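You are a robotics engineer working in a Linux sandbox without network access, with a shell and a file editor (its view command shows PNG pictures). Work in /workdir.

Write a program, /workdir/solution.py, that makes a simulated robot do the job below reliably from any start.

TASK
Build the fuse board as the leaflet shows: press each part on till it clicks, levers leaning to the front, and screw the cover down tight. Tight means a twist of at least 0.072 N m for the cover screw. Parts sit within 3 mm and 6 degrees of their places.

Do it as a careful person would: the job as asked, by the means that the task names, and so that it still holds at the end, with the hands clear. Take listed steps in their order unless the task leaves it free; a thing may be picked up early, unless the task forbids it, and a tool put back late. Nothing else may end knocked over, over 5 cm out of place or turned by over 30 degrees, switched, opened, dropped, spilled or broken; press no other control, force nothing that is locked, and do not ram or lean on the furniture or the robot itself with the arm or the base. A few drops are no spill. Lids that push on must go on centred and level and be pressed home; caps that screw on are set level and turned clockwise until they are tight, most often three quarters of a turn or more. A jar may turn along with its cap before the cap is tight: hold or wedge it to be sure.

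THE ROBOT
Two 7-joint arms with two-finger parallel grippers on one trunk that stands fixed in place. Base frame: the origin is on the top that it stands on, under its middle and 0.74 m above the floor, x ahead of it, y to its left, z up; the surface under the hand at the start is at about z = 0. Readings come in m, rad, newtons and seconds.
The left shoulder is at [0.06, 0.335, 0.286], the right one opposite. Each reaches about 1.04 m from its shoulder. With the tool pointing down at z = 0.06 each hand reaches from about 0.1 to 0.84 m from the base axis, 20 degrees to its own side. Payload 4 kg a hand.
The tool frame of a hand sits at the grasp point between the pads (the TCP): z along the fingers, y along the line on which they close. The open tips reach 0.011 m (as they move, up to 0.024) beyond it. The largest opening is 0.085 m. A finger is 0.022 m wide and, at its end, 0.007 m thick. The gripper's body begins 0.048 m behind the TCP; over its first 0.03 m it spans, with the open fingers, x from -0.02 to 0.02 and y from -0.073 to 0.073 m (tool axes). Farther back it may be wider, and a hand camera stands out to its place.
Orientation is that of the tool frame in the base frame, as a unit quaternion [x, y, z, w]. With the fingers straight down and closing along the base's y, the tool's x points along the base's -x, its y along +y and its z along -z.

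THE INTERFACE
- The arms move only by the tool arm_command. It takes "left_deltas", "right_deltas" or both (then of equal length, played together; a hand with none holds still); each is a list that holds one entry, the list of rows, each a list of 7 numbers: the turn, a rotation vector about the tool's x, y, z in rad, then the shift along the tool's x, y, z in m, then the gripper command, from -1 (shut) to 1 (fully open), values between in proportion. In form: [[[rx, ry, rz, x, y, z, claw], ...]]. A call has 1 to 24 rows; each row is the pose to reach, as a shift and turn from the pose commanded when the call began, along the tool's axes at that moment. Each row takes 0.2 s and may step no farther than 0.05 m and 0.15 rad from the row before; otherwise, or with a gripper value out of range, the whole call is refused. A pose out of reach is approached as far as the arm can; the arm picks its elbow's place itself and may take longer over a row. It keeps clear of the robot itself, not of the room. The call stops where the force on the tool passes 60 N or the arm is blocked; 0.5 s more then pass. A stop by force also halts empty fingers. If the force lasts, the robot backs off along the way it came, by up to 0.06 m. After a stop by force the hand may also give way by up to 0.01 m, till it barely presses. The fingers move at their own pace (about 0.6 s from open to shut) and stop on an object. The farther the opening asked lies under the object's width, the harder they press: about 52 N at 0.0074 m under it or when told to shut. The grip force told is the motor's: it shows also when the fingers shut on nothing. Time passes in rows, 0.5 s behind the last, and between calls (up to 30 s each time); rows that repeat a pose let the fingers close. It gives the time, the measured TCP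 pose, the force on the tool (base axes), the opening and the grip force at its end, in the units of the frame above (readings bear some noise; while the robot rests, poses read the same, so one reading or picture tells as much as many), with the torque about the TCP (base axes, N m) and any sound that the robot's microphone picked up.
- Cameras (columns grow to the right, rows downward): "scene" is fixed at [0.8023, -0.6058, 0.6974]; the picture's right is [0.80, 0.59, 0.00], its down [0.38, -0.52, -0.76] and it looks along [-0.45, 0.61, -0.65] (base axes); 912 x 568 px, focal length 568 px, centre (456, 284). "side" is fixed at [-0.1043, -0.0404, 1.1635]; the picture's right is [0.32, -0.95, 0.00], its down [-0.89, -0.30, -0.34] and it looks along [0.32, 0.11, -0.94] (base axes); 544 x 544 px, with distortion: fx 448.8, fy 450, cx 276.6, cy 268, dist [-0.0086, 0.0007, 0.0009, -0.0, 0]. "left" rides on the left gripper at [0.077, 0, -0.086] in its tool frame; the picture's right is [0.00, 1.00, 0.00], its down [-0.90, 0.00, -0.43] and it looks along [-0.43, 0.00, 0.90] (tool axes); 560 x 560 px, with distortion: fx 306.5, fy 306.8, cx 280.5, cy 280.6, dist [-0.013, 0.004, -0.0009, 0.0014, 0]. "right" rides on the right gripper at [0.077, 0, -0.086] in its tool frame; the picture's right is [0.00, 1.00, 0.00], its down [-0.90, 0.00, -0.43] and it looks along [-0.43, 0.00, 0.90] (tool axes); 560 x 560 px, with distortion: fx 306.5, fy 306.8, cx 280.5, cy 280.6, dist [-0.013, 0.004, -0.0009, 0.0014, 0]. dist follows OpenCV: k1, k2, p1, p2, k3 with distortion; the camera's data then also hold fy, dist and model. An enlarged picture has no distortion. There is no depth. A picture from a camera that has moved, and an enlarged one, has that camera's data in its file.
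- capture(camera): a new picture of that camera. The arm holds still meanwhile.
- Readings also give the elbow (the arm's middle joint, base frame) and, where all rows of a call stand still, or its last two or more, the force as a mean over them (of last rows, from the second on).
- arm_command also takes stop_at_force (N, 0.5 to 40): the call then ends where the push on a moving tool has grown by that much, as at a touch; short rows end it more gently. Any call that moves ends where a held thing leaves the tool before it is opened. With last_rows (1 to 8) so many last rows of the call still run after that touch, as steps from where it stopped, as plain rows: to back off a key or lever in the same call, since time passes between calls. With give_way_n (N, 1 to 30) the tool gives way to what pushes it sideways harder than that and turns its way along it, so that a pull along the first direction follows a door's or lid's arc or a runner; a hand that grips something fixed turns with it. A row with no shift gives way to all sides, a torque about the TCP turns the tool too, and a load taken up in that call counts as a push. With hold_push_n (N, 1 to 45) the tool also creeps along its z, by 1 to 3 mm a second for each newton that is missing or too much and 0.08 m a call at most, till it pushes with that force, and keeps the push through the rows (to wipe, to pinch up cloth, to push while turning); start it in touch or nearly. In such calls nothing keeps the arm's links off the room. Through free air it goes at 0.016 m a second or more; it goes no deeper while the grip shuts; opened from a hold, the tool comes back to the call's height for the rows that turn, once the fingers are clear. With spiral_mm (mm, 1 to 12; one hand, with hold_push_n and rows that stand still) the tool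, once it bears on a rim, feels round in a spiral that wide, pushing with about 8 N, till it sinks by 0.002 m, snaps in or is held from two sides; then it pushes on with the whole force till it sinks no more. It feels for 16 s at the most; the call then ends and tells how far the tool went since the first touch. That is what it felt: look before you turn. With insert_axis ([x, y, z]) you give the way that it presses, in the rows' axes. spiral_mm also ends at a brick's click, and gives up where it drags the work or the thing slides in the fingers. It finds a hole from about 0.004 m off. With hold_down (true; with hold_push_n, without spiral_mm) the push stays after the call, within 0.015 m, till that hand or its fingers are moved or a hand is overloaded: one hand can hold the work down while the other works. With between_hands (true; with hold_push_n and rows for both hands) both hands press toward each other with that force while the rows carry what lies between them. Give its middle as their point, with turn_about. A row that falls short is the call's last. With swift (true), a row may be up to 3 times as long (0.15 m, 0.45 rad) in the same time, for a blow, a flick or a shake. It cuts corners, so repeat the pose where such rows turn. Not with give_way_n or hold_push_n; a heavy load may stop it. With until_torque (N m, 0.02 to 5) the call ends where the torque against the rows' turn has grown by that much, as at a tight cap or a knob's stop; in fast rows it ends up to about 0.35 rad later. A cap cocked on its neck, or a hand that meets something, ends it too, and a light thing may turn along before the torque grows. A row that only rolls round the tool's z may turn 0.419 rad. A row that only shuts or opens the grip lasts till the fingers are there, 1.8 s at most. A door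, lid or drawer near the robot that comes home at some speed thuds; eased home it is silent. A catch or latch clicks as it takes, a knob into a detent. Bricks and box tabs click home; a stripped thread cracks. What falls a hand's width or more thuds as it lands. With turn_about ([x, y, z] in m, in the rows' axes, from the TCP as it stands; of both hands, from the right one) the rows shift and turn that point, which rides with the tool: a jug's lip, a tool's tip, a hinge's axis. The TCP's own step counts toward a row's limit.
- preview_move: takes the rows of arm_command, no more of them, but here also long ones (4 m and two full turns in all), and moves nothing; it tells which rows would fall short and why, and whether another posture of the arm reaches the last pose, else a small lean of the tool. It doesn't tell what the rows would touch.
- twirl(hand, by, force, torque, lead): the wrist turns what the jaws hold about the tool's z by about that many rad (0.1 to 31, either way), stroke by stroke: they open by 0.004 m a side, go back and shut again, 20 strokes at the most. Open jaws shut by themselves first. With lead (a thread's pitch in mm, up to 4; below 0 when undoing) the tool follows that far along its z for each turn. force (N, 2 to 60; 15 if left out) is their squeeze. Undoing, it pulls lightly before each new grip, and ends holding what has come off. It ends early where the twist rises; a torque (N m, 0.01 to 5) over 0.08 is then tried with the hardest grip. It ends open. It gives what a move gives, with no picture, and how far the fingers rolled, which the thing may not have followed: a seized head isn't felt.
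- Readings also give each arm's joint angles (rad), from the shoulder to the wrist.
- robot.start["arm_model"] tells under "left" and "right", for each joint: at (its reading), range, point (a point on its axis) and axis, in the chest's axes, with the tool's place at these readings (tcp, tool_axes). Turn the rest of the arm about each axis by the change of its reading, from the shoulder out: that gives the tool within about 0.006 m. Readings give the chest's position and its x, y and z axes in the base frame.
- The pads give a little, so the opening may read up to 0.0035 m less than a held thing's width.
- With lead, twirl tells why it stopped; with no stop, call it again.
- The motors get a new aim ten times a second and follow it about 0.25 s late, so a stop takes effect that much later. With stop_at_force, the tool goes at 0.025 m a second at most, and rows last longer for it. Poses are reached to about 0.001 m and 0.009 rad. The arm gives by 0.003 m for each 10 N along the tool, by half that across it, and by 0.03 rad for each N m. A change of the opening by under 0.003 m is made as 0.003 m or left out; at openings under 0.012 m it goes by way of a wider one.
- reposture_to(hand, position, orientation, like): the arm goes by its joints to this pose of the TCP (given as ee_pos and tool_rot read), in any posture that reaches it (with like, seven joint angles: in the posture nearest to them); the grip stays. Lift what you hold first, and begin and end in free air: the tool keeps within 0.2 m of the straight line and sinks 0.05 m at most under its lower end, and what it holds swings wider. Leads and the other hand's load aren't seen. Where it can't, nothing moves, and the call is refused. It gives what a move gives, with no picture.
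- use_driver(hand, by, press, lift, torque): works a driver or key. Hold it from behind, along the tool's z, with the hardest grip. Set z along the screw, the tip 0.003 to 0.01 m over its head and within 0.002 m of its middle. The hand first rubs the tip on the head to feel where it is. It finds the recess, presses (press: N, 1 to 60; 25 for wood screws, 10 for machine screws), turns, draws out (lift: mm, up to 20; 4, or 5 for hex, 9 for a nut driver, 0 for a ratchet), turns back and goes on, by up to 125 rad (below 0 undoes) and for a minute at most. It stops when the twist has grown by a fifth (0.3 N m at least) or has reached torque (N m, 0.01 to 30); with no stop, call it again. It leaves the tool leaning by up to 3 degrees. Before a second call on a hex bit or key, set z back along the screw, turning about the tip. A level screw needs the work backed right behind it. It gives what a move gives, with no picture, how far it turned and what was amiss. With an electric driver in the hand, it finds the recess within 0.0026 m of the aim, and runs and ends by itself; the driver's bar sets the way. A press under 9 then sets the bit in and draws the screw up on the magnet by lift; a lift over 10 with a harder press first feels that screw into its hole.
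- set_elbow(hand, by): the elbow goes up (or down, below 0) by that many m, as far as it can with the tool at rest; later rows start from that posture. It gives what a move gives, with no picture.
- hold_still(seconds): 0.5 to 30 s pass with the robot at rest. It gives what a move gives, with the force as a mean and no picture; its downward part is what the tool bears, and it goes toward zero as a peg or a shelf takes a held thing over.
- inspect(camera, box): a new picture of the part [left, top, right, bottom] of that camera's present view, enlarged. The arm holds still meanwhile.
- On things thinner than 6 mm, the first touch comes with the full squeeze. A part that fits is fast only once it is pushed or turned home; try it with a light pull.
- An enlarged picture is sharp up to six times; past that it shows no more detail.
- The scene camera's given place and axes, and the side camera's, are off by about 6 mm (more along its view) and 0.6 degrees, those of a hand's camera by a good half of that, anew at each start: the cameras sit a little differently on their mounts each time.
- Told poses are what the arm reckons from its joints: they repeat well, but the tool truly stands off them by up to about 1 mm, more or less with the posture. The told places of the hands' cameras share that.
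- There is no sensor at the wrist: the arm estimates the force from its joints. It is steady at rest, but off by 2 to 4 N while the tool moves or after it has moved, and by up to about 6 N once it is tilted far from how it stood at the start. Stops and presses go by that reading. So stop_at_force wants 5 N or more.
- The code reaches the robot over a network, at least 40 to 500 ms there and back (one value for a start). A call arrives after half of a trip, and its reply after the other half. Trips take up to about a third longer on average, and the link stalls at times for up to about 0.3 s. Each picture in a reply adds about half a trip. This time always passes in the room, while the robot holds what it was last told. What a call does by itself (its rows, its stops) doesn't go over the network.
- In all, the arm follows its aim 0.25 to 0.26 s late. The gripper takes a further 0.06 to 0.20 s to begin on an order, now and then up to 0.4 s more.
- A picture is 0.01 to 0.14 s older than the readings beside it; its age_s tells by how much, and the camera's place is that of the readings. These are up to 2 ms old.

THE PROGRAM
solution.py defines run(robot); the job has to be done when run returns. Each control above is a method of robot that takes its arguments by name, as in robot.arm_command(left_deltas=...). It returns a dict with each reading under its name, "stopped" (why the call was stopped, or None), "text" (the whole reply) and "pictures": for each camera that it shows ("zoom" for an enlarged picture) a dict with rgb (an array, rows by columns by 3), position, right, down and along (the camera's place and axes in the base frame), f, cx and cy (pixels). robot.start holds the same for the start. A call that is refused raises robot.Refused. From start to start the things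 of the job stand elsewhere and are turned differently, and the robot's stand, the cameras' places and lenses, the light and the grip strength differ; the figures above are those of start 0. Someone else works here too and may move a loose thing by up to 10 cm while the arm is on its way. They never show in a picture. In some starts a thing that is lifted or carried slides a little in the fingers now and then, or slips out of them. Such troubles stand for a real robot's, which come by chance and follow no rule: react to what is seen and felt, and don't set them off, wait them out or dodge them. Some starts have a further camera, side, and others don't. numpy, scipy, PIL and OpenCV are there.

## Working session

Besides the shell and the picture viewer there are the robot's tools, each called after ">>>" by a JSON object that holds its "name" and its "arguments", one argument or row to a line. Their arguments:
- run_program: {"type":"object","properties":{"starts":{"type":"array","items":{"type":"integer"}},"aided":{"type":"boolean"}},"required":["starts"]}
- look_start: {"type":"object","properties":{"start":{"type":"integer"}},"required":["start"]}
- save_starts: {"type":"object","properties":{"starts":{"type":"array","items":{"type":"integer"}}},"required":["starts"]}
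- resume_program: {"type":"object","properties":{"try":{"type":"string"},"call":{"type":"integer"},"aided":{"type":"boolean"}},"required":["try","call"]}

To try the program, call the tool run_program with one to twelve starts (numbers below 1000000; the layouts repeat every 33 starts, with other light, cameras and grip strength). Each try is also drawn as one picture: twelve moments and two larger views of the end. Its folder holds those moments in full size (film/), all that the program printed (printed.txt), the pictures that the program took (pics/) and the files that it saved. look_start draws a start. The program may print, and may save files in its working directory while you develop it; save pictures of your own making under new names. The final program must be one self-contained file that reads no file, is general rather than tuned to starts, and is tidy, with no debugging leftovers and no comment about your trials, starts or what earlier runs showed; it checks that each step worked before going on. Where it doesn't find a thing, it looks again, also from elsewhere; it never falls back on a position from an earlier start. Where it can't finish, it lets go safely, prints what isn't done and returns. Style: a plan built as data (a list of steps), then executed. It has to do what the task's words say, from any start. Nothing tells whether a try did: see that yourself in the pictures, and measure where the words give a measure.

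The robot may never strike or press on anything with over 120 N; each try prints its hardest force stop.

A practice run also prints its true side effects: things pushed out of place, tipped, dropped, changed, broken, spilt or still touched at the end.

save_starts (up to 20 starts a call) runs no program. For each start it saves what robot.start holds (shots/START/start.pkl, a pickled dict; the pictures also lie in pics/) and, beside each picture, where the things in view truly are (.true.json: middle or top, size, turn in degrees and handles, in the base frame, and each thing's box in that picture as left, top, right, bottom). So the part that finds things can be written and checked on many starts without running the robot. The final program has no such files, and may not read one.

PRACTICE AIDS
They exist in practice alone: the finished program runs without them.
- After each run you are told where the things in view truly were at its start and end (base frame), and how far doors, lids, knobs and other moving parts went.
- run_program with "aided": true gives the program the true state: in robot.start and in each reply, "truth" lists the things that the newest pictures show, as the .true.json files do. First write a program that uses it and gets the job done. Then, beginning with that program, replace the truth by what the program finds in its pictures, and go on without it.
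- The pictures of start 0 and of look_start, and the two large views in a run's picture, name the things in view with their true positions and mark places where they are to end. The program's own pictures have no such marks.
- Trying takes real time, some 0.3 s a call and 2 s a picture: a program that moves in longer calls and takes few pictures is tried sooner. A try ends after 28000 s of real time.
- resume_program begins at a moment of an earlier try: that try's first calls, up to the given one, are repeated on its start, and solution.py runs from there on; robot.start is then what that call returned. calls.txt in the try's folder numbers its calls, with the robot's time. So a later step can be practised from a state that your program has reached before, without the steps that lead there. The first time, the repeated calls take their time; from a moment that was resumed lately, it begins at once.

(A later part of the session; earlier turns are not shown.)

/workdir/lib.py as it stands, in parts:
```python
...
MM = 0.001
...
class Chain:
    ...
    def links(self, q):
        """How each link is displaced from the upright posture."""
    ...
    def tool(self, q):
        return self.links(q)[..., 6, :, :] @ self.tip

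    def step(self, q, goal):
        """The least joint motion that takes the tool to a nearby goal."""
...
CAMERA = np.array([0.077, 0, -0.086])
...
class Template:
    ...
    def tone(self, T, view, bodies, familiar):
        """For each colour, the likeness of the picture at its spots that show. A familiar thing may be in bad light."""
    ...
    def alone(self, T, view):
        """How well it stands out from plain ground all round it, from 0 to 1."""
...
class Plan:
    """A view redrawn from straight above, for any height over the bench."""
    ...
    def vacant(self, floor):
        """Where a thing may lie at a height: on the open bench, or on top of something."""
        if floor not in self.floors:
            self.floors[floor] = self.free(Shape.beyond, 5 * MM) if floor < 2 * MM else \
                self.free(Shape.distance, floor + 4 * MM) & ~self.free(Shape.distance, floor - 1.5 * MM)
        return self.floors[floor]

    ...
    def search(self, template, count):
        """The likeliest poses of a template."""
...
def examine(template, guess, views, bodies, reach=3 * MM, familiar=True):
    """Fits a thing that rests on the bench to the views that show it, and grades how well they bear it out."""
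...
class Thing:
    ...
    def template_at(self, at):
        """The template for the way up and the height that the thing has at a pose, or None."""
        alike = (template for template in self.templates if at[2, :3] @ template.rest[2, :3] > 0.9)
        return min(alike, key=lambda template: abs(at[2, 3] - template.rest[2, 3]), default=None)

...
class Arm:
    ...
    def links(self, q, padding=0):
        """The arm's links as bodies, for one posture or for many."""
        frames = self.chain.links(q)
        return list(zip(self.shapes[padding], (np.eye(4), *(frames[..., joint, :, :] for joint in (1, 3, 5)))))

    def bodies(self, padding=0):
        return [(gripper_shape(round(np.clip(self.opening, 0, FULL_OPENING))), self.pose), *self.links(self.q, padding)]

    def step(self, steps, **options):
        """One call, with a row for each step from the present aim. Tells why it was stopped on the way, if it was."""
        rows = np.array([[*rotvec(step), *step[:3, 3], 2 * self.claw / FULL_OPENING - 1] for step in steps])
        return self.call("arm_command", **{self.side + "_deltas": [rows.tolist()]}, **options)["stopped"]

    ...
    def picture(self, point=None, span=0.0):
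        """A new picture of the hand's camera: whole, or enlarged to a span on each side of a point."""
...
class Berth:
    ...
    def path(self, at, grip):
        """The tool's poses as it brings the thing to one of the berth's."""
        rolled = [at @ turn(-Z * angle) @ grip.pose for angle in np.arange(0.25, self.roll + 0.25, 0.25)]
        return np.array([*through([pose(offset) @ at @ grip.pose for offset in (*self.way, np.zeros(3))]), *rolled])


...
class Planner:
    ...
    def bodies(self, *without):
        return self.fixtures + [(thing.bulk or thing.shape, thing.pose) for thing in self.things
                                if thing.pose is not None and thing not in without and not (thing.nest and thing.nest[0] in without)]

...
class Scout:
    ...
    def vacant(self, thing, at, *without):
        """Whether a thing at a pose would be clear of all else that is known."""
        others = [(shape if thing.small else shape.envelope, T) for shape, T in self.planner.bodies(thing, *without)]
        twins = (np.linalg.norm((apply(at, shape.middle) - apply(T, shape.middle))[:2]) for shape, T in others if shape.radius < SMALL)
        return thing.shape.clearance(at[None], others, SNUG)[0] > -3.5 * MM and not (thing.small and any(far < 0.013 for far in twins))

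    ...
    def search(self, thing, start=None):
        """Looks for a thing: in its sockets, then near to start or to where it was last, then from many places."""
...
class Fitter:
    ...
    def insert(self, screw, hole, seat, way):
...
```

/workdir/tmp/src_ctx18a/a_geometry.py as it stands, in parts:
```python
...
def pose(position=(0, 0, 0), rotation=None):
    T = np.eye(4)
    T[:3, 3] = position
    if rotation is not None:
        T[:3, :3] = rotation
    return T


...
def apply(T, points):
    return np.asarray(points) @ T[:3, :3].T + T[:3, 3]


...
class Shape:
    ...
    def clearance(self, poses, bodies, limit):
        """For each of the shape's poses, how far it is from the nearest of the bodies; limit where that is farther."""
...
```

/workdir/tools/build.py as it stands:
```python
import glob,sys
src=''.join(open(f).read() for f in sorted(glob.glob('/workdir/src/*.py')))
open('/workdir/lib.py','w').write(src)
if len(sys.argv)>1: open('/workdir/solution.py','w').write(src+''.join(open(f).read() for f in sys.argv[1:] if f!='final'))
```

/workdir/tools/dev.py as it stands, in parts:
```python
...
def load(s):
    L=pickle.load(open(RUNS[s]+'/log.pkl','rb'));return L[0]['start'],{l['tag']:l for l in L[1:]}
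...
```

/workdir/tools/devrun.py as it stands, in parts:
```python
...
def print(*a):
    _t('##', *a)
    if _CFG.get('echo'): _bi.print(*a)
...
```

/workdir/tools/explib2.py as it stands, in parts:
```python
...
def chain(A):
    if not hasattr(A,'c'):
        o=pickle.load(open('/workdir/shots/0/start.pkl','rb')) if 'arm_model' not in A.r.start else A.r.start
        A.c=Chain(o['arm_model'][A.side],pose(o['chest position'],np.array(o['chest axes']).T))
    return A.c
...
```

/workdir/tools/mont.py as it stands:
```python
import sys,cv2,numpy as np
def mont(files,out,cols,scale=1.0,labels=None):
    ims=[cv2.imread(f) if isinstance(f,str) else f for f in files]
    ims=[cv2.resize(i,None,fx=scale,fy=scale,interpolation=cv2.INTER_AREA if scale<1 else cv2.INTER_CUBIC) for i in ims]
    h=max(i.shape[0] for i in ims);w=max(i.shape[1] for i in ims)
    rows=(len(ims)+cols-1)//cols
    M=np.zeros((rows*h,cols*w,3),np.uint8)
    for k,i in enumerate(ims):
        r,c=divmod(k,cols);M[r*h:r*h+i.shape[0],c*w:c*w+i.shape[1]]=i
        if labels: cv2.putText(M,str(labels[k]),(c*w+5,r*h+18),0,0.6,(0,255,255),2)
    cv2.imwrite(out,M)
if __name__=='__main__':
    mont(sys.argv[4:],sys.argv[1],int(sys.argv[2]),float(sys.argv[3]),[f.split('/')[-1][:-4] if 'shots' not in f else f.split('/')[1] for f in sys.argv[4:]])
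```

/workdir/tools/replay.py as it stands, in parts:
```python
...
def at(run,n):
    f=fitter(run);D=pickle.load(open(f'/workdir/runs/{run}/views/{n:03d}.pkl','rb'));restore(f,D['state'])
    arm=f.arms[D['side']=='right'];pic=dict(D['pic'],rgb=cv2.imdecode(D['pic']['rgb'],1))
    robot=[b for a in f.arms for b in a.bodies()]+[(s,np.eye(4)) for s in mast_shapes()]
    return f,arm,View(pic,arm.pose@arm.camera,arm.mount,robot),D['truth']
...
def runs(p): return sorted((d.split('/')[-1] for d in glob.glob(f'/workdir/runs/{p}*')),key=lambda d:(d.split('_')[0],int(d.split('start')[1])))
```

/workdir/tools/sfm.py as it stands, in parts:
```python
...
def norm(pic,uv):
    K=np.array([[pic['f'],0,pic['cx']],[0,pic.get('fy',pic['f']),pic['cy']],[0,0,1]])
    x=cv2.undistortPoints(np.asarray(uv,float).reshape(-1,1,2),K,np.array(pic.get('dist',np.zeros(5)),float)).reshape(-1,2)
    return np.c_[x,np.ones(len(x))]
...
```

```bash
cd /workdir && cat src/c_shapes_robot.py; sed -n 125,136p runs/063_start431/calls.txt | cut -c1-400; ls runs/063_start431 runs/063_start431/views | head -60; grep -c "would meet" runs/05[0-9]*/trace.txt runs/06*/trace.txt | grep -v ":0"
```

```text
# ---------------------------------------------------------------- the robot's own shape, in mm

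CAMERA = np.array([0.077, 0, -0.086])
FULL_OPENING = 85


def fingertip(opening):
    """How far the fingertips reach beyond the tool's origin at an opening."""
    return math.sqrt(57.5 ** 2 - (opening / 2 - 5.7) ** 2) - 33


@cache
def gripper_shape(opening):
    tip, half = fingertip(opening), opening / 2
    solids = [block("", both(20), both(37), (-85, -48)), rod("", 0, 0, 39, (-150, -80), 8),
              block("", (-58, -30), both(22), (-118, -83)), block("", (30, 96), both(22), (-116, -88)),
              block("", (0, 86), both(46), (-182, -142))]
    for k in (-1, 1):
        solids += [hull("", block("", both(11), (k * half, k * (half + 7)), (tip - 37.5, tip - 2)),
                        block("", both(9), (k * half, k * (half + 7)), (tip - 2, tip))),
                   hull("", block("", both(7.5), (k * (half + 6), k * (half + 13.5)), (tip - 9, tip - 6)),
                        block("", both(7.5), (k * (half + 6), k * (half + 15.5)), (tip - 40, tip - 38))),
                   hull("", block("", both(15), (k * (half + 6), k * (half + 36)), (tip - 50, tip - 38)),
                        block("", both(16), (k * 30, k * (62 + 11 * opening / FULL_OPENING)), (-80, -64))),
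                   hull("", block("", both(19.5), (k * (half + 2), k * (half + 22)), (tip - 52, tip - 40)),
                        block("", both(19.5), (k * 8, k * 25), (-70, -60)))]
    return Shape(solids)


def mast_shapes():
    """The camera mast that stands between the arms."""
    return [Shape([rod("", 0, 0, (53, 53, 45), (0, 45, 85), 12)]),
            Shape([block("", (-110, 66), both(31), (70, 112)), hull("", rod("", -25, 0, 24, (100,), 8), rod("", -190, 0, 24, (1100,), 8))])]


def link_shapes(chain, padding):
    """The foot, upper arm, forearm and wrist of an arm that stands upright."""
    x, y, heights = *chain.points[3, :2] / MM, chain.points[:, 2] / MM
    spans = ((52, 0, heights[1] + 48), (56, heights[1] + 48, heights[3] + 48), (52, heights[3] - 48, heights[5] + 38),
             (44, heights[5] - 38, heights[6]))
    return [Shape([rod("", x, y, radius + padding, (low, high), 8)]) for radius, low, high in spans]
125 335.7 s arm_command
126 337.2 s arm_command
127 340.8 s arm_command
128 341.2 s capture
129 349.7 s arm_command
130 354.2 s arm_command
131 355.4 s arm_command
132 356.7 s arm_command
133 358.1 s arm_command
134 360.1 s arm_command
135 361.4 s arm_command
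136 362.8 s arm_command
runs/063_start431:
calls.txt
film
film.png
pics
printed.txt
solution.py
start.pkl
state0.pkl
state1.pkl
state2.pkl
trace.txt
views

runs/063_start431/views:
000.pkl
001.pkl
002.pkl
003.pkl
004.pkl
005.pkl
006.pkl
007.pkl
008.pkl
009.pkl
010.pkl
011.pkl
012.pkl
013.pkl
014.pkl
015.pkl
016.pkl
017.pkl
018.pkl
019.pkl
020.pkl
021.pkl
022.pkl
023.pkl
024.pkl
025.pkl
026.pkl
027.pkl
028.pkl
029.pkl
runs/060_start424/trace.txt:1
runs/060_start428/trace.txt:1
runs/061_start1/trace.txt:1
runs/063_start431/trace.txt:12
```

```bash
cd /workdir && grep -h "would meet" runs/05[0-9]*/trace.txt runs/06*/trace.txt | grep -v "194\.[0-9] -1" | sed 's/F \[.*\] op/op/' | cut -c1-330; sed -n 1,60p tools/devrun.py | cut -c1-260
```

```text
[782 1432s]   r mv 24  [253.8 207.3 235.8] op 16.8 g 0.1 q [ 0.7  0.6 -0.7  1.4  0.4  1.   0.1] right hand out of reach, approached as far as the arm can: row 7 (row 7: the arm would meet the other arm; short by 0.012 m and 0.0 rad)
[1096 2224s]   r mv 16  [278.9 138.  405. ] op 55.2 g 0.1 q [ 1.2  0.2 -0.4  1.6 -2.3 -1.2  1.2] right hand out of reach, approached as far as the arm can: row 10 (row 10: the arm would meet the other arm; short by 0.005 m and 0.0 rad)
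[273 588s]   r mv 11  [-217.6   58.8  715.7] op 85.3 g 0.1 q [ 0.  -1.2 -0.5  1.1 -0.7  1.3 -0.4] right hand out of reach, approached as far as the arm can: row 4 (row 4: the arm would meet the robot's body; short by 0.037 m and 0.052 rad)
[131 355s]   r mv 11  [194.  -18.9 542.6] op 84.9 g 0.1 q [ 0.5 -0.3 -0.8  1.5  0.3  1.4  1.1] right hand out of reach, approached as far as the arm can: row 1 (row 1: the arm would meet the other arm; short by 0.005 m and 0.035 rad)


# ================================================================ development harness
import pickle as _pk, time as _tm, os as _os, sys as _sys, traceback as _tb, builtins as _bi, resource as _rs
_CFG = eval(open('/workdir/tmp/cfg.txt').read())
_LOG = open('trace.txt', 'w'); _ST = dict(calls=0, t=0.0, pic=None, truth={}, fitter=None); _VIEWS = []
np.set_printoptions(precision=1, suppress=True, linewidth=200)
def _t(*a): _bi.print(f"[{_ST['calls']} {_ST['t']:.0f}s]", *a, file=_LOG, flush=True)
def print(*a):
    _t('##', *a)
    if _CFG.get('echo'): _bi.print(*a)
class _Spy:
    def __init__(s, r): s.r, s.Refused, s.start = r, r.Refused, r.start
    def __getattr__(s, n):
        def f(**k):
            _ST['calls'] += 1
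            if _ST['calls'] > _CFG.get('maxcalls', 1e9): raise ZeroDivisionError('maxcalls')
            o = getattr(s.r, n)(**k); _ST['t'] = o.get('time_s', _ST['t'])
            for t in o.get('truth') or []: _ST['truth'][t['name']] = t
            side = k.get('hand') or k.get('camera') or ('left' if 'left_deltas' in k else 'right')
            if side not in ('left', 'right'): return o
            _ST.setdefault('tz', []).append(o.get(side + '_wrist_torque', [0] * 3)[2])
            rows = k.get(side + '_deltas', [[]])[0]
            extra = [l for l in o['text'].split('\n') if not l.startswith(('left_', 'right_', 'chest', 'time_s', 'left j', 'right j'))]
            if n not in ('capture', 'inspect'):
                _t(' ', side[0], n.replace('arm_command', 'mv'), len(rows), {a: b for a, b in k.items() if a not in ('left_deltas', 'right_deltas', 'hand', 'position', 'orientation', 'like')} or '',
                   np.array(o[side + '_ee_pos']) * 1000, 'F', np.array(o[side + '_ft_force']), 'op %.1f' % (o[side + '_opening'] * 1000), 'g', o[side + '_gripper_force'], *(['Tz %.2f' % o[side + '_wrist_torque'][2]] if 'hold_push_n' in k else []),
                   *(['q', np.array(o[side + '_joint angles'])] if len(rows) > 6 and not k.get('stop_at_force') or not rows else []), *extra)
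            return o
        return f
def _wrap(cls, name, after):
    old = getattr(cls, name)
    def new(self, *a, **k):
        t = _tm.process_time(); r = old(self, *a, **k); after(self, r, _tm.process_time() - t, *a, **k); return r
    setattr(cls, name, new)
def _state(f):
    return dict(things={t.name: (t.pose, t.loose, t.seen and (t.seen.grade, next(i for i, x in enumerate(t.templates) if x is t.seen.template), t.seen.shown), t.nest is not None, t.home, t.sockets) for t in f.planner.things},
                arms=[(a.mount.copy(), a.load and a.load.name, a.grip and vars(a.grip), a.claw, a.pose, a.q, a.opening) for a in f.arms], bench=f.planner.bench,
                fix=[(s.vertices, T) for s, T in f.planner.fixtures[2:]], calls=_ST['calls'], extra={k: v for k, v in vars(f).items() if isinstance(v, (dict, set)) and k != 'things'})
def _restore(f, S):
    for t in f.planner.things:
        t.pose, t.loose, s, nest, t.home, t.sockets = S['things'][t.name]; t.nest = t.nest if nest else None
        t.seen = s and Sighting(s[0], t.pose, t.templates[s[1]], s[2])
    for a, (m, load, grip, claw, *_) in zip(f.arms, S['arms']):
        a.mount[:] = m; a.claw = claw; a.load = load and f.things[load]; a.grip = grip and Grip(**grip)
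    f.planner.bench = S['bench']; f.planner.fixtures += [(Shape([('', v)]), T) for v, T in S['fix']]; _ST['calls'] = S['calls']; vars(f).update(S.get('extra', {}))
def _looked(self, v, dt, arm, *a, **k):
    _t('  look', arm.side, len(_VIEWS)); _VIEWS.append(0)
    pic = dict(v.picture, rgb=cv2.imencode('.png', v.picture['rgb'])[1])
    _pk.dump(dict(pic=pic, side=arm.side, state=_state(_ST['fitter']), truth=dict(_ST['truth'])), open('views/%03d.pkl' % (len(_VIEWS) - 1), 'wb'))
def _found(self, r, dt, things, *a, **k): _t('  find %.1fs' % dt, *[f"{t.name}:{t.seen.grade:.2f}@{t.middle * 1000}" if t in r else t.name + ':NONE' for t in things])
def _sensed(self, r, dt, arm, *a, **k):
    near = min(arm.load.grips, key=lambda g: np.dot(gap(g.pose, arm.grip.pose), (1, .03))); D = inv(near.pose @ shift(z=.02)) @ arm.grip.pose @ shift(z=.02)
    _t('  in hand %.1fs' % dt, arm.load.name, 'support %.2f' % r, D[:3, 3] * 1000, rotvec(D) / DEG)
_wrap(Scout, 'look', _looked); _wrap(Scout, 'find', _found); _wrap(Scout, 'sense_load', _sensed)
_wrap(Scout, 'anchor', lambda s, r, dt, v, t: _ST.setdefault('anch', []).append('None' if r is None else str((apply(r, t.middle) - t.middle) @ t.pose[:3, :3] * 1000)))
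_oldinit = Landing.__init__
def _init(self, *a, **k): _ST['L'] = self; _oldinit(self, *a, **k); _t('  helper', self.helper and (self.helper.side, (self.helper.pose[:3, 2] @ self.target[:3, :3]).round(1)))
Landing.__init__ = _init
def _gauged(s, r, dt, holder, views, anchor):
```

```bash
cd /workdir && cat > tmp/d57.py <<'EOF'
import sys; sys.path.insert(0,'/workdir/tools')
from replay import *
np.set_printoptions(precision=1,suppress=True)
f,arm,v,T=at('063_start431',29)
L,R=f.arms
print('left q',L.q.round(2),'elbow',apply(L.chain.links(L.q)[3],L.chain.points[3])*1000)
q=np.array([0.5,-0.3,-0.8,1.5,0.3,1.4,1.1])
# refine to the tcp position
for _ in range(3):
    T0=R.chain.tool(q); T0[:3,3]=[.194,-.0189,.5426]; q=R.chain.step(q,T0)
R.q=q; R.pose=R.chain.tool(q); R.opening=85
print(R.pose.round(2))
print('right wrist',apply(R.chain.links(q)[5],R.chain.points[5])*1000,'cam',apply(R.pose,CAMERA)*1000)
for pad in (0,12):
  for i,(s,Tm) in enumerate(R.bodies()):
    print(pad,i,[round(float(s.clearance(Tm[None],[b],0.2)[0])*1000) for b in L.bodies(pad)])
for i,(s,Tm) in enumerate(R.bodies()):
    print('skin',i,len(s.skin))
EOF
python tools/build.py && python tmp/d57.py; sed -n '/^class Shape/,/^def /p' src/a_geometry.py
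```

```text
left q [ 0.8  0.8 -0.3  1.2  0.4  1.4  0.4] elbow [270.9  99.6 567.9]
[[-0.7  0.5  0.6  0.2]
 [ 0.7  0.7  0.3 -0. ]
 [-0.2  0.6 -0.8  0.5]
 [ 0.   0.   0.   1. ]]
right wrist [  17.9 -103.6  782.6] cam [ 93.7  11.9 590.7]
0 0 [164, 200, 33, 29, 158]
0 1 [200, 200, 200, 200, 200]
0 2 [200, 200, 200, 200, 200]
0 3 [200, 200, 200, 200, 200]
0 4 [200, 200, 132, 135, 200]
12 0 [164, 200, 21, 18, 147]
12 1 [200, 200, 200, 200, 200]
12 2 [200, 200, 200, 200, 200]
12 3 [200, 200, 200, 200, 200]
12 4 [200, 200, 122, 124, 200]
skin 0 1036
skin 1 232
skin 2 248
skin 3 248
skin 4 184
class Shape:
    """A rigid thing as coloured convex solids: it can be hit with rays, sampled and kept clear of."""

    def __init__(self, solids):
        self.vertices = np.vstack([points for _, points in solids])
        planes, owners, edges, base = [], [], [], 0
        for index, (_, points) in enumerate(solids):
            shell = ConvexHull(points)
            _, first, face = np.unique(np.round(shell.equations, 5) + 0.0, axis=0, return_index=True, return_inverse=True)
            planes.append(shell.equations[first])
            owners += [index] * len(first)
            for a, (corners, neighbours) in enumerate(zip(shell.simplices, shell.neighbors)):
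                edges += [np.delete(corners, k) + base for k, b in enumerate(neighbours) if face[a] < face[b]]
            base += len(points)
        self.planes, self.edges = np.vstack(planes), np.array(edges)
        self.owner = np.array(owners)
        self.starts = np.searchsorted(self.owner, np.arange(len(solids)))
        self.colours = np.array([solids[i][0] for i in owners] + ["none"])
        self.low, self.high = self.vertices.min(0), self.vertices.max(0)
        self.middle = (self.low + self.high) / 2
        self.radius = np.linalg.norm(self.vertices - self.middle, axis=1).max()

    def distance(self, points):
        """A lower bound for how far each point is from the shape; below zero inside it."""
        heights = points.astype(np.float32) @ self.planes[:, :3].T.astype(np.float32) + self.planes[:, 3].astype(np.float32)
        return np.maximum.reduceat(heights, self.starts, axis=1).min(1)

    def beyond(self, points):
        """How far each point lies outside the shape's bounding box."""
        return (np.abs(points - self.middle) - (self.high - self.low) / 2).max(-1)

    @cached_property
    def envelope(self):
        """The shape with its hollows filled."""
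        return Shape([("", self.vertices[ConvexHull(self.vertices).vertices])])

    @cached_property
    def skin(self):
        """The corners, and points along the edges."""
        a, b = self.vertices[self.edges].transpose(1, 0, 2)
        counts = np.sqrt(np.linalg.norm(b - a, axis=1) / MM).astype(int)
        inner = [np.linspace(p, q, count + 1)[1:-1] for p, q, count in zip(a, b, counts) if count > 1]
        return np.vstack([self.vertices, *inner])

    def clearance(self, poses, bodies, limit):
        """For each of the shape's poses, how far it is from the nearest of the bodies; limit where that is farther."""
        gaps = np.full(len(poses), limit)
        for other, T in bodies:
            local = np.linalg.inv(T) @ poses
            near = np.flatnonzero(other.beyond(local[:, :3, :3] @ self.middle + local[:, :3, 3]) < self.radius + limit)
            if len(near):
                R, p = local[near, :3, :3], local[near, None, :3, 3]
                for shape, points in ((other, self.skin @ R.transpose(0, 2, 1) + p), (self, (other.vertices - p) @ R)):
                    if (close := shape.beyond(points) < limit).any():
                        np.minimum.at(gaps, near[close.nonzero()[0]], shape.distance(points[close]))
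        return gaps

    def lowest(self, poses):
        """The height of the shape's lowest point at each of the poses."""
        return (poses[..., 2, :3] @ self.vertices.T).min(-1) + poses[..., 2, 3]

    def cast(self, eye, targets):
        """First hits of the rays from eye through targets: depth (1 at the target) and face (-1 for a miss)."""
        depths, faces = np.full(len(targets), np.inf), np.full(len(targets), -1)
        near = np.linalg.norm(np.cross(unit(targets - eye), self.middle - eye), axis=1) < self.radius
        if near.any():
            rate = ((targets[near] - eye) @ self.planes[:, :3].T).astype(np.float32)
            rate[np.abs(rate) < 1e-9] = 1e-9
            t = -(self.planes[:, :3] @ eye + self.planes[:, 3]).astype(np.float32) / rate
            entries = np.where(rate < 0, t, -np.inf)
            enter = np.maximum.reduceat(entries, self.starts, axis=1)
            leave = np.minimum.reduceat(np.where(rate > 0, t, np.inf), self.starts, axis=1)
            enter[(enter > leave) | (enter < 0)] = np.inf
            depths[near] = enter.min(1)
            faces[near] = np.where(self.owner == enter.argmin(1)[:, None], entries, -np.inf).argmax(1)
        return depths, np.where(np.isfinite(depths), faces, -1)

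    def edge_points(self, spacing):
        """Points along all edges, and the direction of the edge at each."""
        a, b = self.vertices[self.edges].transpose(1, 0, 2)
        length = np.linalg.norm(b - a, axis=1)
        count = np.where(length < 0.8 * MM, 0, np.ceil(length / spacing)).astype(int)
        edge = np.repeat(np.arange(len(count)), count)
        share = (np.arange(len(edge)) - np.repeat(np.cumsum(count) - count, count) + 0.5) / count[edge]
        return a[edge] + share[:, None] * (b - a)[edge], unit(b - a)[edge], (length / np.maximum(count, 1))[edge] / spacing

    def outline(self, eye, spacing):
        """The edge points that show from eye, their directions, and how much of an edge each one stands for."""
        points, along, weight = self.edge_points(spacing)
        reach = np.linalg.norm(points - eye, axis=1)
        aside = unit(np.cross(points - eye, along)) * 0.1 * MM
        (near, one), (far, two) = self.cast(eye, points + aside), self.cast(eye, points - aside)
        seen = ((1 - np.maximum(near, far)) * reach < 0.5 * MM) & ((np.minimum(near, far) - 1) * reach < 3 * MM)
        bend = np.einsum("ij,ij->i", self.planes[one, :3], self.planes[two, :3])
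        step = np.abs(np.minimum(near, 9) - np.minimum(far, 9)) * reach > 3 * MM
        seen &= step | (bend < 0.7) | (self.colours[one] != self.colours[two])
        return points[seen], along[seen], weight[seen]
```

View /workdir/runs/063_start431/film.png

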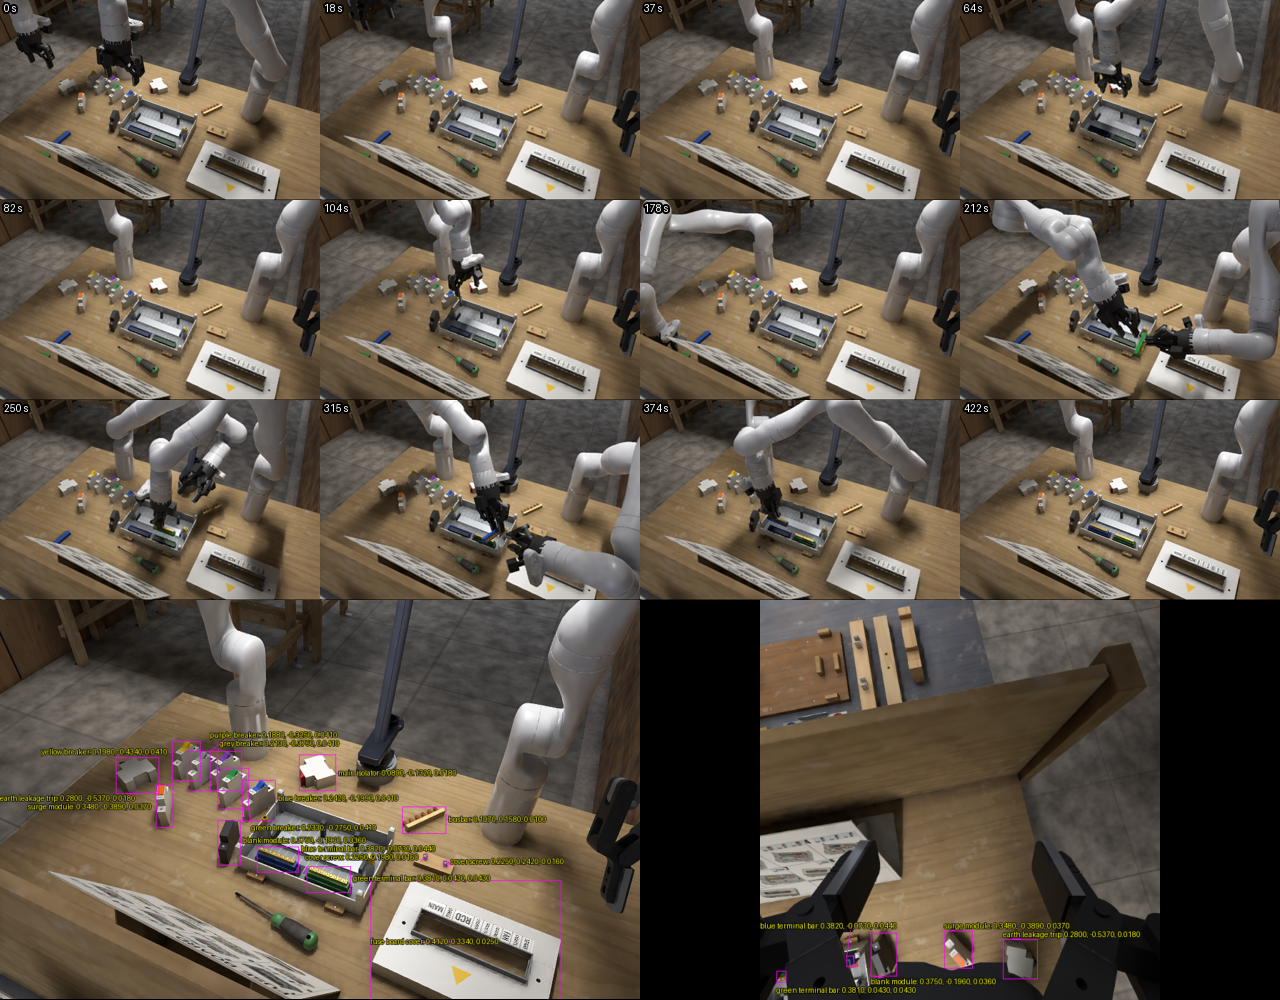

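```bash
cd /workdir && grep -B6 -A12 "it fell short" runs/063_start438/trace.txt | cut -c1-330; grep -h -B1 "fell short" runs/05[0-9]*/trace.txt runs/06[0-2]*/trace.txt | grep -v "^--" | sed 's/F \[.*\] op/op/' | cut -c1-300 | head -40
```

```text
[748 1533s]   l mv 2  [374.8  88.8 366.3] F [-1.4 -2.1  0.2] op 55.2 g 0.0
[749 1534s]   r mv 1  [436.1  27.9 278.4] F [1.8 1.3 2. ] op 27.3 g 44.5
[750 1534s]   look right 172
[750 1534s]   in hand 5.8s screwdriver support 0.69 [-0.6  0.6  0.6] [0.  2.3 0.7]
[751 1534s]   look left 173
[752 1544s]   l mv 5  [354.8 106.2 333.7] F [-2.2 -4.4  0.7] op 55.2 g 0.0 left hand out of reach, approached as far as the arm can: row 4 (row 4: joint 4 at its end (1 is at the shoulder); short by 0.005 m and 0.035 rad)
[752 1544s] ##   the left arm was stopped: it fell short
[753 1545s]   l mv 2  [354.8 106.2 333.8] F [-2.3 -4.3  0.8] op 55.2 g 0.0
[754 1547s]   r mv 2  [436.   27.9 278.4] F [1.9 1.3 2.4] op 27.3 g 44.7
[755 1551s]   l mv 11  [600.9 420.7 518.2] F [-2.1 -1.8 -0.5] op 55.2 g 0.1 q [ 0.1  0.1  0.3  1.2 -0.1  1.2  0.1]
[756 1552s]   l mv 2  [622.5 447.3 535.5] F [-3.5 -0.8 -0.2] op 55.2 g 0.1
[757 1555s]   r mv 8  [ 358.9 -176.2  289.7] F [1.7 2.7 2.2] op 27.3 g 44.4 q [ 0.5  0.2  0.9  2.2 -1.   1.4 -0.7]
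[758 1559s]   l mv 11  [430.4  59.5 422.2] F [ 0.  -3.4  0.4] op 55.2 g 0.0 q [ 0.6  0.2  0.2  1.4 -0.4  1.4 -1.5]
[759 1561s]   l mv 5  [360.1 -83.2 380.6] F [ 0.5 -3.6  0.6] op 55.2 g 0.1
[760 1562s]   r mv 1  [ 359.2 -175.8  289.8] F [2.  2.9 2.1] op 27.3 g 44.7
[761 1562s]   look right 174
[761 1562s]   in hand 0.5s screwdriver support 0.70 [-0.1  0.8 -0.2] [0.  0.3 0.2]
[762 1562s]   look left 175
[763 1565s]   l mv 1  [360.6 -77.8 377.6] F [ 0.4 -4.   0. ] op 55.2 g 0.1
[273 588s]   r mv 11  [-217.6   58.8  715.7] op 85.3 g 0.1 q [ 0.  -1.2 -0.5  1.1 -0.7  1.3 -0.4] right hand out of reach, approached as far as the arm can: row 4 (row 4: the arm would meet the robot's body; short by 0.037 m and 0.052 rad)
[273 588s] ##   the right arm was stopped: it fell short
```

```bash
cd /workdir && cat > tmp/d58.py <<'EOF'
import sys; sys.path.insert(0,'/workdir/tools')
from replay import *
ims=[]
for n in (172,173,176,177):
    f,arm,v,T=at('063_start434',n)
    ims.append(cv2.resize(v.picture['rgb'],(450,450)))
    print(n,T.get('cover screw'))
from PIL import Image
Image.fromarray(np.hstack(ims)).save('tmp/o.png')
EOF
python tmp/d58.py | cut -c1-300; sed -n '/^def screw(/,/^def /p' src/e_things.py; sed -n '/^class Thing/,/^def /p' src/e_things.py
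```

```text
172 {'name': 'cover screw', 'centre': [0.325, -0.055, 0.079], 'size': [0.009, 0.009, 0.02], 'yaw': -44.0, 'tilt': 80, 'foot_top_z': [0.071, 0.087]}
173 {'name': 'cover screw', 'centre': [0.325, -0.055, 0.079], 'size': [0.009, 0.009, 0.02], 'yaw': -44.0, 'tilt': 80, 'foot_top_z': [0.071, 0.087]}
176 {'name': 'cover screw', 'centre': [0.325, -0.055, 0.079], 'size': [0.009, 0.009, 0.02], 'yaw': -44.0, 'tilt': 80, 'foot_top_z': [0.071, 0.087]}
177 {'name': 'cover screw', 'centre': [0.325, -0.055, 0.079], 'size': [0.009, 0.009, 0.02], 'yaw': -44.0, 'tilt': 80, 'foot_top_z': [0.071, 0.087]}
def screw(name, holder, x):
    """It goes in held by its head. After a fall it is first stood on its tip; one that stands on its head is laid down for that."""
    shape = screw_shape()
    head = [replace(grip, pose=spun @ grip.pose) for spun in ROUND[:12] for grip in grips((0, 0, 14), Y, -Z, (0, 15, 30, 45), 9, 13)]
    raising = [grip for spare in (13, 5) for grip in grips((-2.5, 0, 18), Y, -X, (55, 65), 9, spare, -spare / 13) if grip.pose[2, 2] < 0]
    laying = [grip for grip in grips((-1.5, 0, 4), Y, -X, (35, 45, 55), 5, 13, 4) if grip.pose[2, 2] > 0]
    shifting = grips((-1.8, 0, 14), Y, -X, (0, 25), 9, 6, 2) + grips((-0.5, 0, 11), Z, -X, (0, 25), 20, 8, 3)
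    ways_up = UPRIGHT, lying(shape, -Y, 83), lying(shape, X, 180)
    poses = [raised(way_up, height * MM) for height in (0, HOLDER_TOP, COVER_TOP) for way_up in ways_up]
    return Thing(name, shape, poses[:2], head + raising + laying + shifting, poses[2:], nest=(holder, shift(x * MM, 0, 6 * MM)))


def driver():
class Thing:
    name: str
    shape: Shape
    rests: list                     # the ways in which it usually lies on the bench
    grips: list = field(default_factory=list)
    tumbles: list = ()              # the ways in which it may lie after a fall
    badge: str = None               # the colour that tells it from its likes
    bulk: Shape = None              # what to keep clear of, where that is more than its shape
    mass: float = 0.0               # kg, where it matters
    pose: np.ndarray = None
    loose: bool = True
    part: bool = True               # of the fuse board, so that it needn't stay where it is
    seen: Sighting = None           # how it was last found on the bench
    home: np.ndarray = None         # where it lay when it was first picked up
    nest: tuple = None              # the thing in which it stands, and its pose in that
    sockets: tuple = ()             # poses in which it stands if it falls into a hole, or into its place

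    @cached_property
    def templates(self):
        return [Template(self.shape, rest, self.badge) for rest in (*self.rests, *self.tumbles)]

    def template_at(self, at):
        """The template for the way up and the height that the thing has at a pose, or None."""
        alike = (template for template in self.templates if at[2, :3] @ template.rest[2, :3] > 0.9)
        return min(alike, key=lambda template: abs(at[2, 3] - template.rest[2, 3]), default=None)

    def reversed(self, at):
        """A pose with front and back swapped."""
        return at @ pose(self.shape.middle) @ HALF_TURN @ pose(-self.shape.middle)

    @property
    def small(self):
        return self.shape.radius < SMALL

    @property
    def middle(self):
        return apply(self.pose, self.shape.middle)


def grips(tip, closing, approach, leans, width, spare, cost=0.0):
```

View /workdir/tmp/o.png

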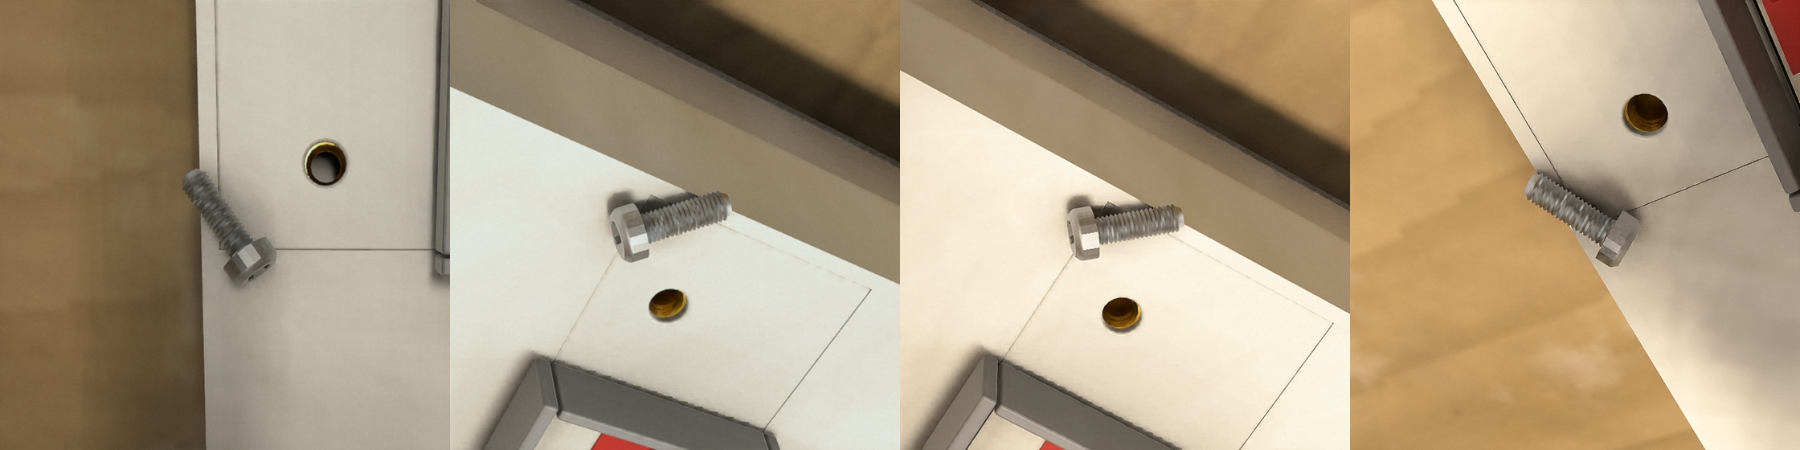

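```bash
cd /workdir && cat > tmp/d59.py <<'EOF'
import sys; sys.path.insert(0,'/workdir/tools')
from replay import *
np.set_printoptions(precision=1,suppress=True)
for ns in ((172,173),(176,177)):
    views=[at('063_start434',n)[2] for n in ns]
    f,arm,v,T=at('063_start434',ns[1]); t=f.things['second screw']; mid=t.middle; P0=t.pose; t.pose=None
    B=f.planner.bodies(t)
    for k,tp in enumerate(t.templates):
        for v in views:
            pl=Plan(v,tp.cell,mid,t.shape.radius+.012,B)
            for g in pl.search(tp,8):
                s=examine(tp,g,views,B,2*tp.cell,False)
                if s.support>.5:
                    tones=[tp.tone(s.pose,w,B,False) for w in views]
                    print(ns,k,'grade %.2f sup %.2f'%(s.grade,s.support),apply(s.pose,t.shape.middle)*1000,'alone',[round(tp.alone(s.pose,w),2) for w in views],'shown',s.shown,f.scout.vacant(t,g,t),[{c:round(float(x.mean()),2) for c,x in e.items()} for e in tones])
    s=examine(t.template_at(P0),P0,views,B,2*MM,False); tp=s.template
    print('from first',s.grade,s.support,apply(s.pose,t.shape.middle)*1000,[round(tp.alone(s.pose,w),2) for w in views])
EOF
python tmp/d59.py
```

```text
(172, 173) 1 grade 0.00 sup 0.57 [336.4 -63.3   3.6] alone [np.float64(0.07), np.float64(0.02)] shown 0.3125 True [{}, {}]
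(172, 173) 1 grade 0.04 sup 0.74 [332.3 -63.3   3.6] alone [np.float64(0.05), np.float64(0.11)] shown 0.5 True [{np.str_('metal'): 0.78}, {}]
(172, 173) 1 grade 0.02 sup 0.56 [340.9 -63.3   3.6] alone [np.float64(0.05), np.float64(nan)] shown 0.375 True [{np.str_('metal'): 0.94}, {}]
(172, 173) 1 grade 0.00 sup 0.55 [336.5 -63.1   3.6] alone [np.float64(0.08), np.float64(nan)] shown 0.25 True [{}, {}]
(172, 173) 1 grade 0.00 sup 0.61 [340.7 -63.2   3.6] alone [np.float64(0.05), np.float64(nan)] shown 0.3125 True [{}, {}]
(172, 173) 1 grade 0.02 sup 0.51 [311.8 -53.5   3.6] alone [np.float64(0.0), np.float64(0.02)] shown 0.625 True [{}, {np.str_('metal'): 0.3}]
(172, 173) 1 grade 0.00 sup 0.54 [306.6 -53.5   3.6] alone [np.float64(0.0), np.float64(0.0)] shown 0.625 True [{}, {np.str_('metal'): 0.25}]
(172, 173) 7 grade 0.25 sup 0.55 [326.1 -55.5  80.6] alone [np.float64(0.39), np.float64(0.26)] shown 1.0 True [{np.str_('metal'): 0.88}, {np.str_('metal'): 0.74}]
(172, 173) 8 grade 0.29 sup 0.53 [330.9 -52.   87. ] alone [np.float64(0.57), np.float64(0.38)] shown 1.0 True [{np.str_('metal'): 0.85}, {np.str_('metal'): 0.66}]
(172, 173) 8 grade 0.33 sup 0.59 [331.2 -52.   87. ] alone [np.float64(0.39), np.float64(0.42)] shown 1.0 True [{np.str_('metal'): 0.84}, {np.str_('metal'): 0.55}]
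(172, 173) 8 grade 0.32 sup 0.59 [331.2 -52.   87. ] alone [np.float64(0.44), np.float64(0.38)] shown 1.0 True [{np.str_('metal'): 0.88}, {np.str_('metal'): 0.57}]
(172, 173) 8 grade 0.28 sup 0.53 [330.9 -52.   87. ] alone [np.float64(0.48), np.float64(0.38)] shown 1.0 True [{np.str_('metal'): 0.83}, {np.str_('metal'): 0.58}]
(172, 173) 8 grade 0.26 sup 0.53 [330.9 -52.   87. ] alone [np.float64(0.57), np.float64(0.31)] shown 1.0 True [{np.str_('metal'): 0.85}, {np.str_('metal'): 0.65}]
(172, 173) 8 grade 0.30 sup 0.59 [331.2 -52.   87. ] alone [np.float64(0.44), np.float64(0.32)] shown 1.0 True [{np.str_('metal'): 0.86}, {np.str_('metal'): 0.65}]
(172, 173) 8 grade 0.30 sup 0.59 [331.2 -52.   87. ] alone [np.float64(0.48), np.float64(0.32)] shown 1.0 True [{np.str_('metal'): 0.88}, {np.str_('metal'): 0.65}]
(172, 173) 8 grade 0.27 sup 0.53 [330.9 -52.   87. ] alone [np.float64(0.48), np.float64(0.35)] shown 1.0 True [{np.str_('metal'): 0.82}, {np.str_('metal'): 0.63}]
from first 0.2903869161634126 0.5995269317304598 [325.8 -55.1  80.6] [np.float64(0.35), np.float64(0.29)]
(176, 177) 7 grade 0.22 sup 0.65 [326.2 -56.   80.6] alone [np.float64(0.16), np.float64(0.08)] shown 1.0 True [{np.str_('metal'): 0.9}, {np.str_('metal'): 0.5}]
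(176, 177) 7 grade 0.22 sup 0.60 [324.7 -54.1  80.6] alone [np.float64(0.07), np.float64(0.17)] shown 1.0 True [{np.str_('metal'): 0.86}, {np.str_('metal'): 0.73}]
from first 0.22014456453863437 0.6419526127815413 [326.2 -56.1  80.6] [np.float64(0.16), np.float64(0.08)]
numpy/_core/fromnumeric.py:3860: RuntimeWarning: Mean of empty slice.
  return _methods._mean(a, axis=axis, dtype=dtype,
numpy/_core/_methods.py:136: RuntimeWarning: invalid value encountered in divide
  ret = um.true_divide(
/workdir/lib.py:732: RuntimeWarning: Mean of empty slice.
  return ground.mean() ** 2 * (1 - own.mean())
numpy/_core/_methods.py:144: RuntimeWarning: invalid value encountered in scalar divide
  ret = ret.dtype.type(ret / rcount)
```

```bash
cd /workdir && grep -c "find .*screw:" runs/0[4-6]*/trace.txt | grep -v ":0\|:1$" | tr '\n' ' '; du -sh runs; df -h /workdir | tail -1; sed -n '/^def screw_shape/,/^def /p' src/c_shapes.py; grep -n "COVER_TOP\|HOLDER_TOP" src/c_shapes.py
```

```text
runs/044_start4/trace.txt:19 runs/045_start4/trace.txt:22 runs/053_start1/trace.txt:24 runs/053_start10/trace.txt:52 runs/053_start16/trace.txt:37 runs/053_start2/trace.txt:77 runs/053_start3/trace.txt:43 runs/053_start7/trace.txt:31 runs/054_start1/trace.txt:35 runs/054_start10/trace.txt:41 runs/054_start2/trace.txt:48 runs/054_start4/trace.txt:30 runs/054_start7/trace.txt:52 runs/055_start1/trace.txt:36 runs/055_start10/trace.txt:58 runs/055_start11/trace.txt:2 runs/055_start2/trace.txt:72 runs/055_start3/trace.txt:31 runs/055_start5/trace.txt:59 runs/055_start7/trace.txt:47 runs/055_start8/trace.txt:60 runs/058_start1/trace.txt:53 runs/058_start12/trace.txt:43 runs/058_start2/trace.txt:8 runs/058_start3/trace.txt:8 runs/058_start5/trace.txt:6 runs/058_start7/trace.txt:47 runs/058_start8/trace.txt:16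 runs/058_start9/trace.txt:49 runs/060_start427/trace.txt:4 runs/063_start434/trace.txt:57 18G	runs
/dev/vda        252G   20G   62G  25% /
def screw_shape():
    return Shape([rod("metal", 0, 0, 2.45, (0, 16), 12), rod("metal", 0, 0, (4.4, 4.4, 3.5), (15.5, 18.2, 20), 16)])


def disc_shape(radius):
8:HOLDER_X, HOLDER_TOP = 22, 15
9:COVER_TOP = 77                      # when it is on the box
91:    return Shape([block("timber", both(40), both(18), (0, HOLDER_TOP)), *(rod("steel", x, 0, 4.5, (23, 26), 8) for x in screws)])
```

```bash
cd /workdir && cat > tmp/d60.py <<'EOF'
import sys,re,warnings; sys.path.insert(0,'/workdir/tools'); warnings.simplefilter('ignore')
from replay import *
import dev
out=[]
for run in runs('055')+runs('058')+['060_start427','063_start434']:
    L=[l for l in open(f'runs/{run}/trace.txt') if 'look' in l or 'find' in l]
    for i,l in enumerate(L[:-3]):
        m=re.search(r'find \S+ (\w+ screw):[\d.]+@\[(.*?)\]\s*$',l)
        if not m or 'look' not in L[i+1] or 'look' not in L[i+2] or 'find' not in L[i+3] or m[1] not in L[i+3]: continue
        if 'look' not in L[i-1] or 'look' in L[i-2] and 'find' in L[i-3] and m[1] in L[i-3] and '@' in L[i-3]: continue
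        ns=[int(re.search(r'look \w+ (\d+)',x)[1]) for x in L[i+1:i+3]]
        c=np.array([float(x) for x in m[2].split()])/1000
        tr=None
        for n in ns:
            D=pickle.load(open(f'runs/{run}/views/{n:03d}.pkl','rb')); t=D['truth'].get('cover screw')
            if t and np.linalg.norm((np.array(t['centre'])-c)[:2])<0.03: tr=t
        if D['pic']['f']<600: continue
        out.append((run,m[1],ns,c,tr,L[i+3].split(':')[-1].strip()))
pickle.dump(out,open('tmp/pairs.pkl','wb'))
print(len(out),sum(o[4] is not None for o in out))
for o in out:
    if o[4]: print(o[0],o[2],(o[3]*1000).round(),o[4]['centre'],o[4].get('tilt'),o[5])
EOF
python tmp/d60.py
```

```text
Traceback (most recent call last):
  File "/workdir/tmp/d60.py", line 15, in <module>
    D=pickle.load(open(f'runs/{run}/views/{n:03d}.pkl','rb')); t=D['truth'].get('cover screw')
                  ~~~~^^^^^^^^^^^^^^^^^^^^^^^^^^^^^^^^^^^^^^
FileNotFoundError: [Errno 2] No such file or directory: 'runs/058_start1/views/036.pkl'
```

```bash
cd /workdir && for r in runs/055* runs/058* runs/053_start1 runs/054_start1; do echo $r $(ls $r/views 2>/dev/null | wc -l) $(grep -c look $r/trace.txt); done | tr '\n' ';'; sed -i 's/^        tr=None/        tr=None\n        if not all(__import__("os").path.exists(f"runs\/{run}\/views\/{n:03d}.pkl") for n in ns): continue/' tmp/d60.py; python tmp/d60.py
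```

```text
runs/055_start1 0 67;runs/055_start10 0 104;runs/055_start11 0 43;runs/055_start2 0 121;runs/055_start3 0 60;runs/055_start5 0 101;runs/055_start7 0 83;runs/055_start8 0 103;runs/058_start1 0 106;runs/058_start12 0 78;runs/058_start2 0 79;runs/058_start3 0 59;runs/058_start5 0 78;runs/058_start6 0 38;runs/058_start7 0 83;runs/058_start8 0 112;runs/058_start9 0 88;runs/053_start1 0 308;runs/054_start1 0 82;14 4
060_start427 [173, 174] [182. 449.  19.] [0.182, 0.449, 0.018] 76 0.44@[183.1 450.1  18.6]
060_start427 [192, 193] [324. 615.  10.] [0.324, 0.615, 0.01] 0 0.54@[323.5 615.4  10. ]
063_start434 [172, 173] [325. -55.  81.] [0.325, -0.055, 0.079] 80 NONE
063_start434 [176, 177] [326. -56.  81.] [0.325, -0.055, 0.079] 80 NONE
```

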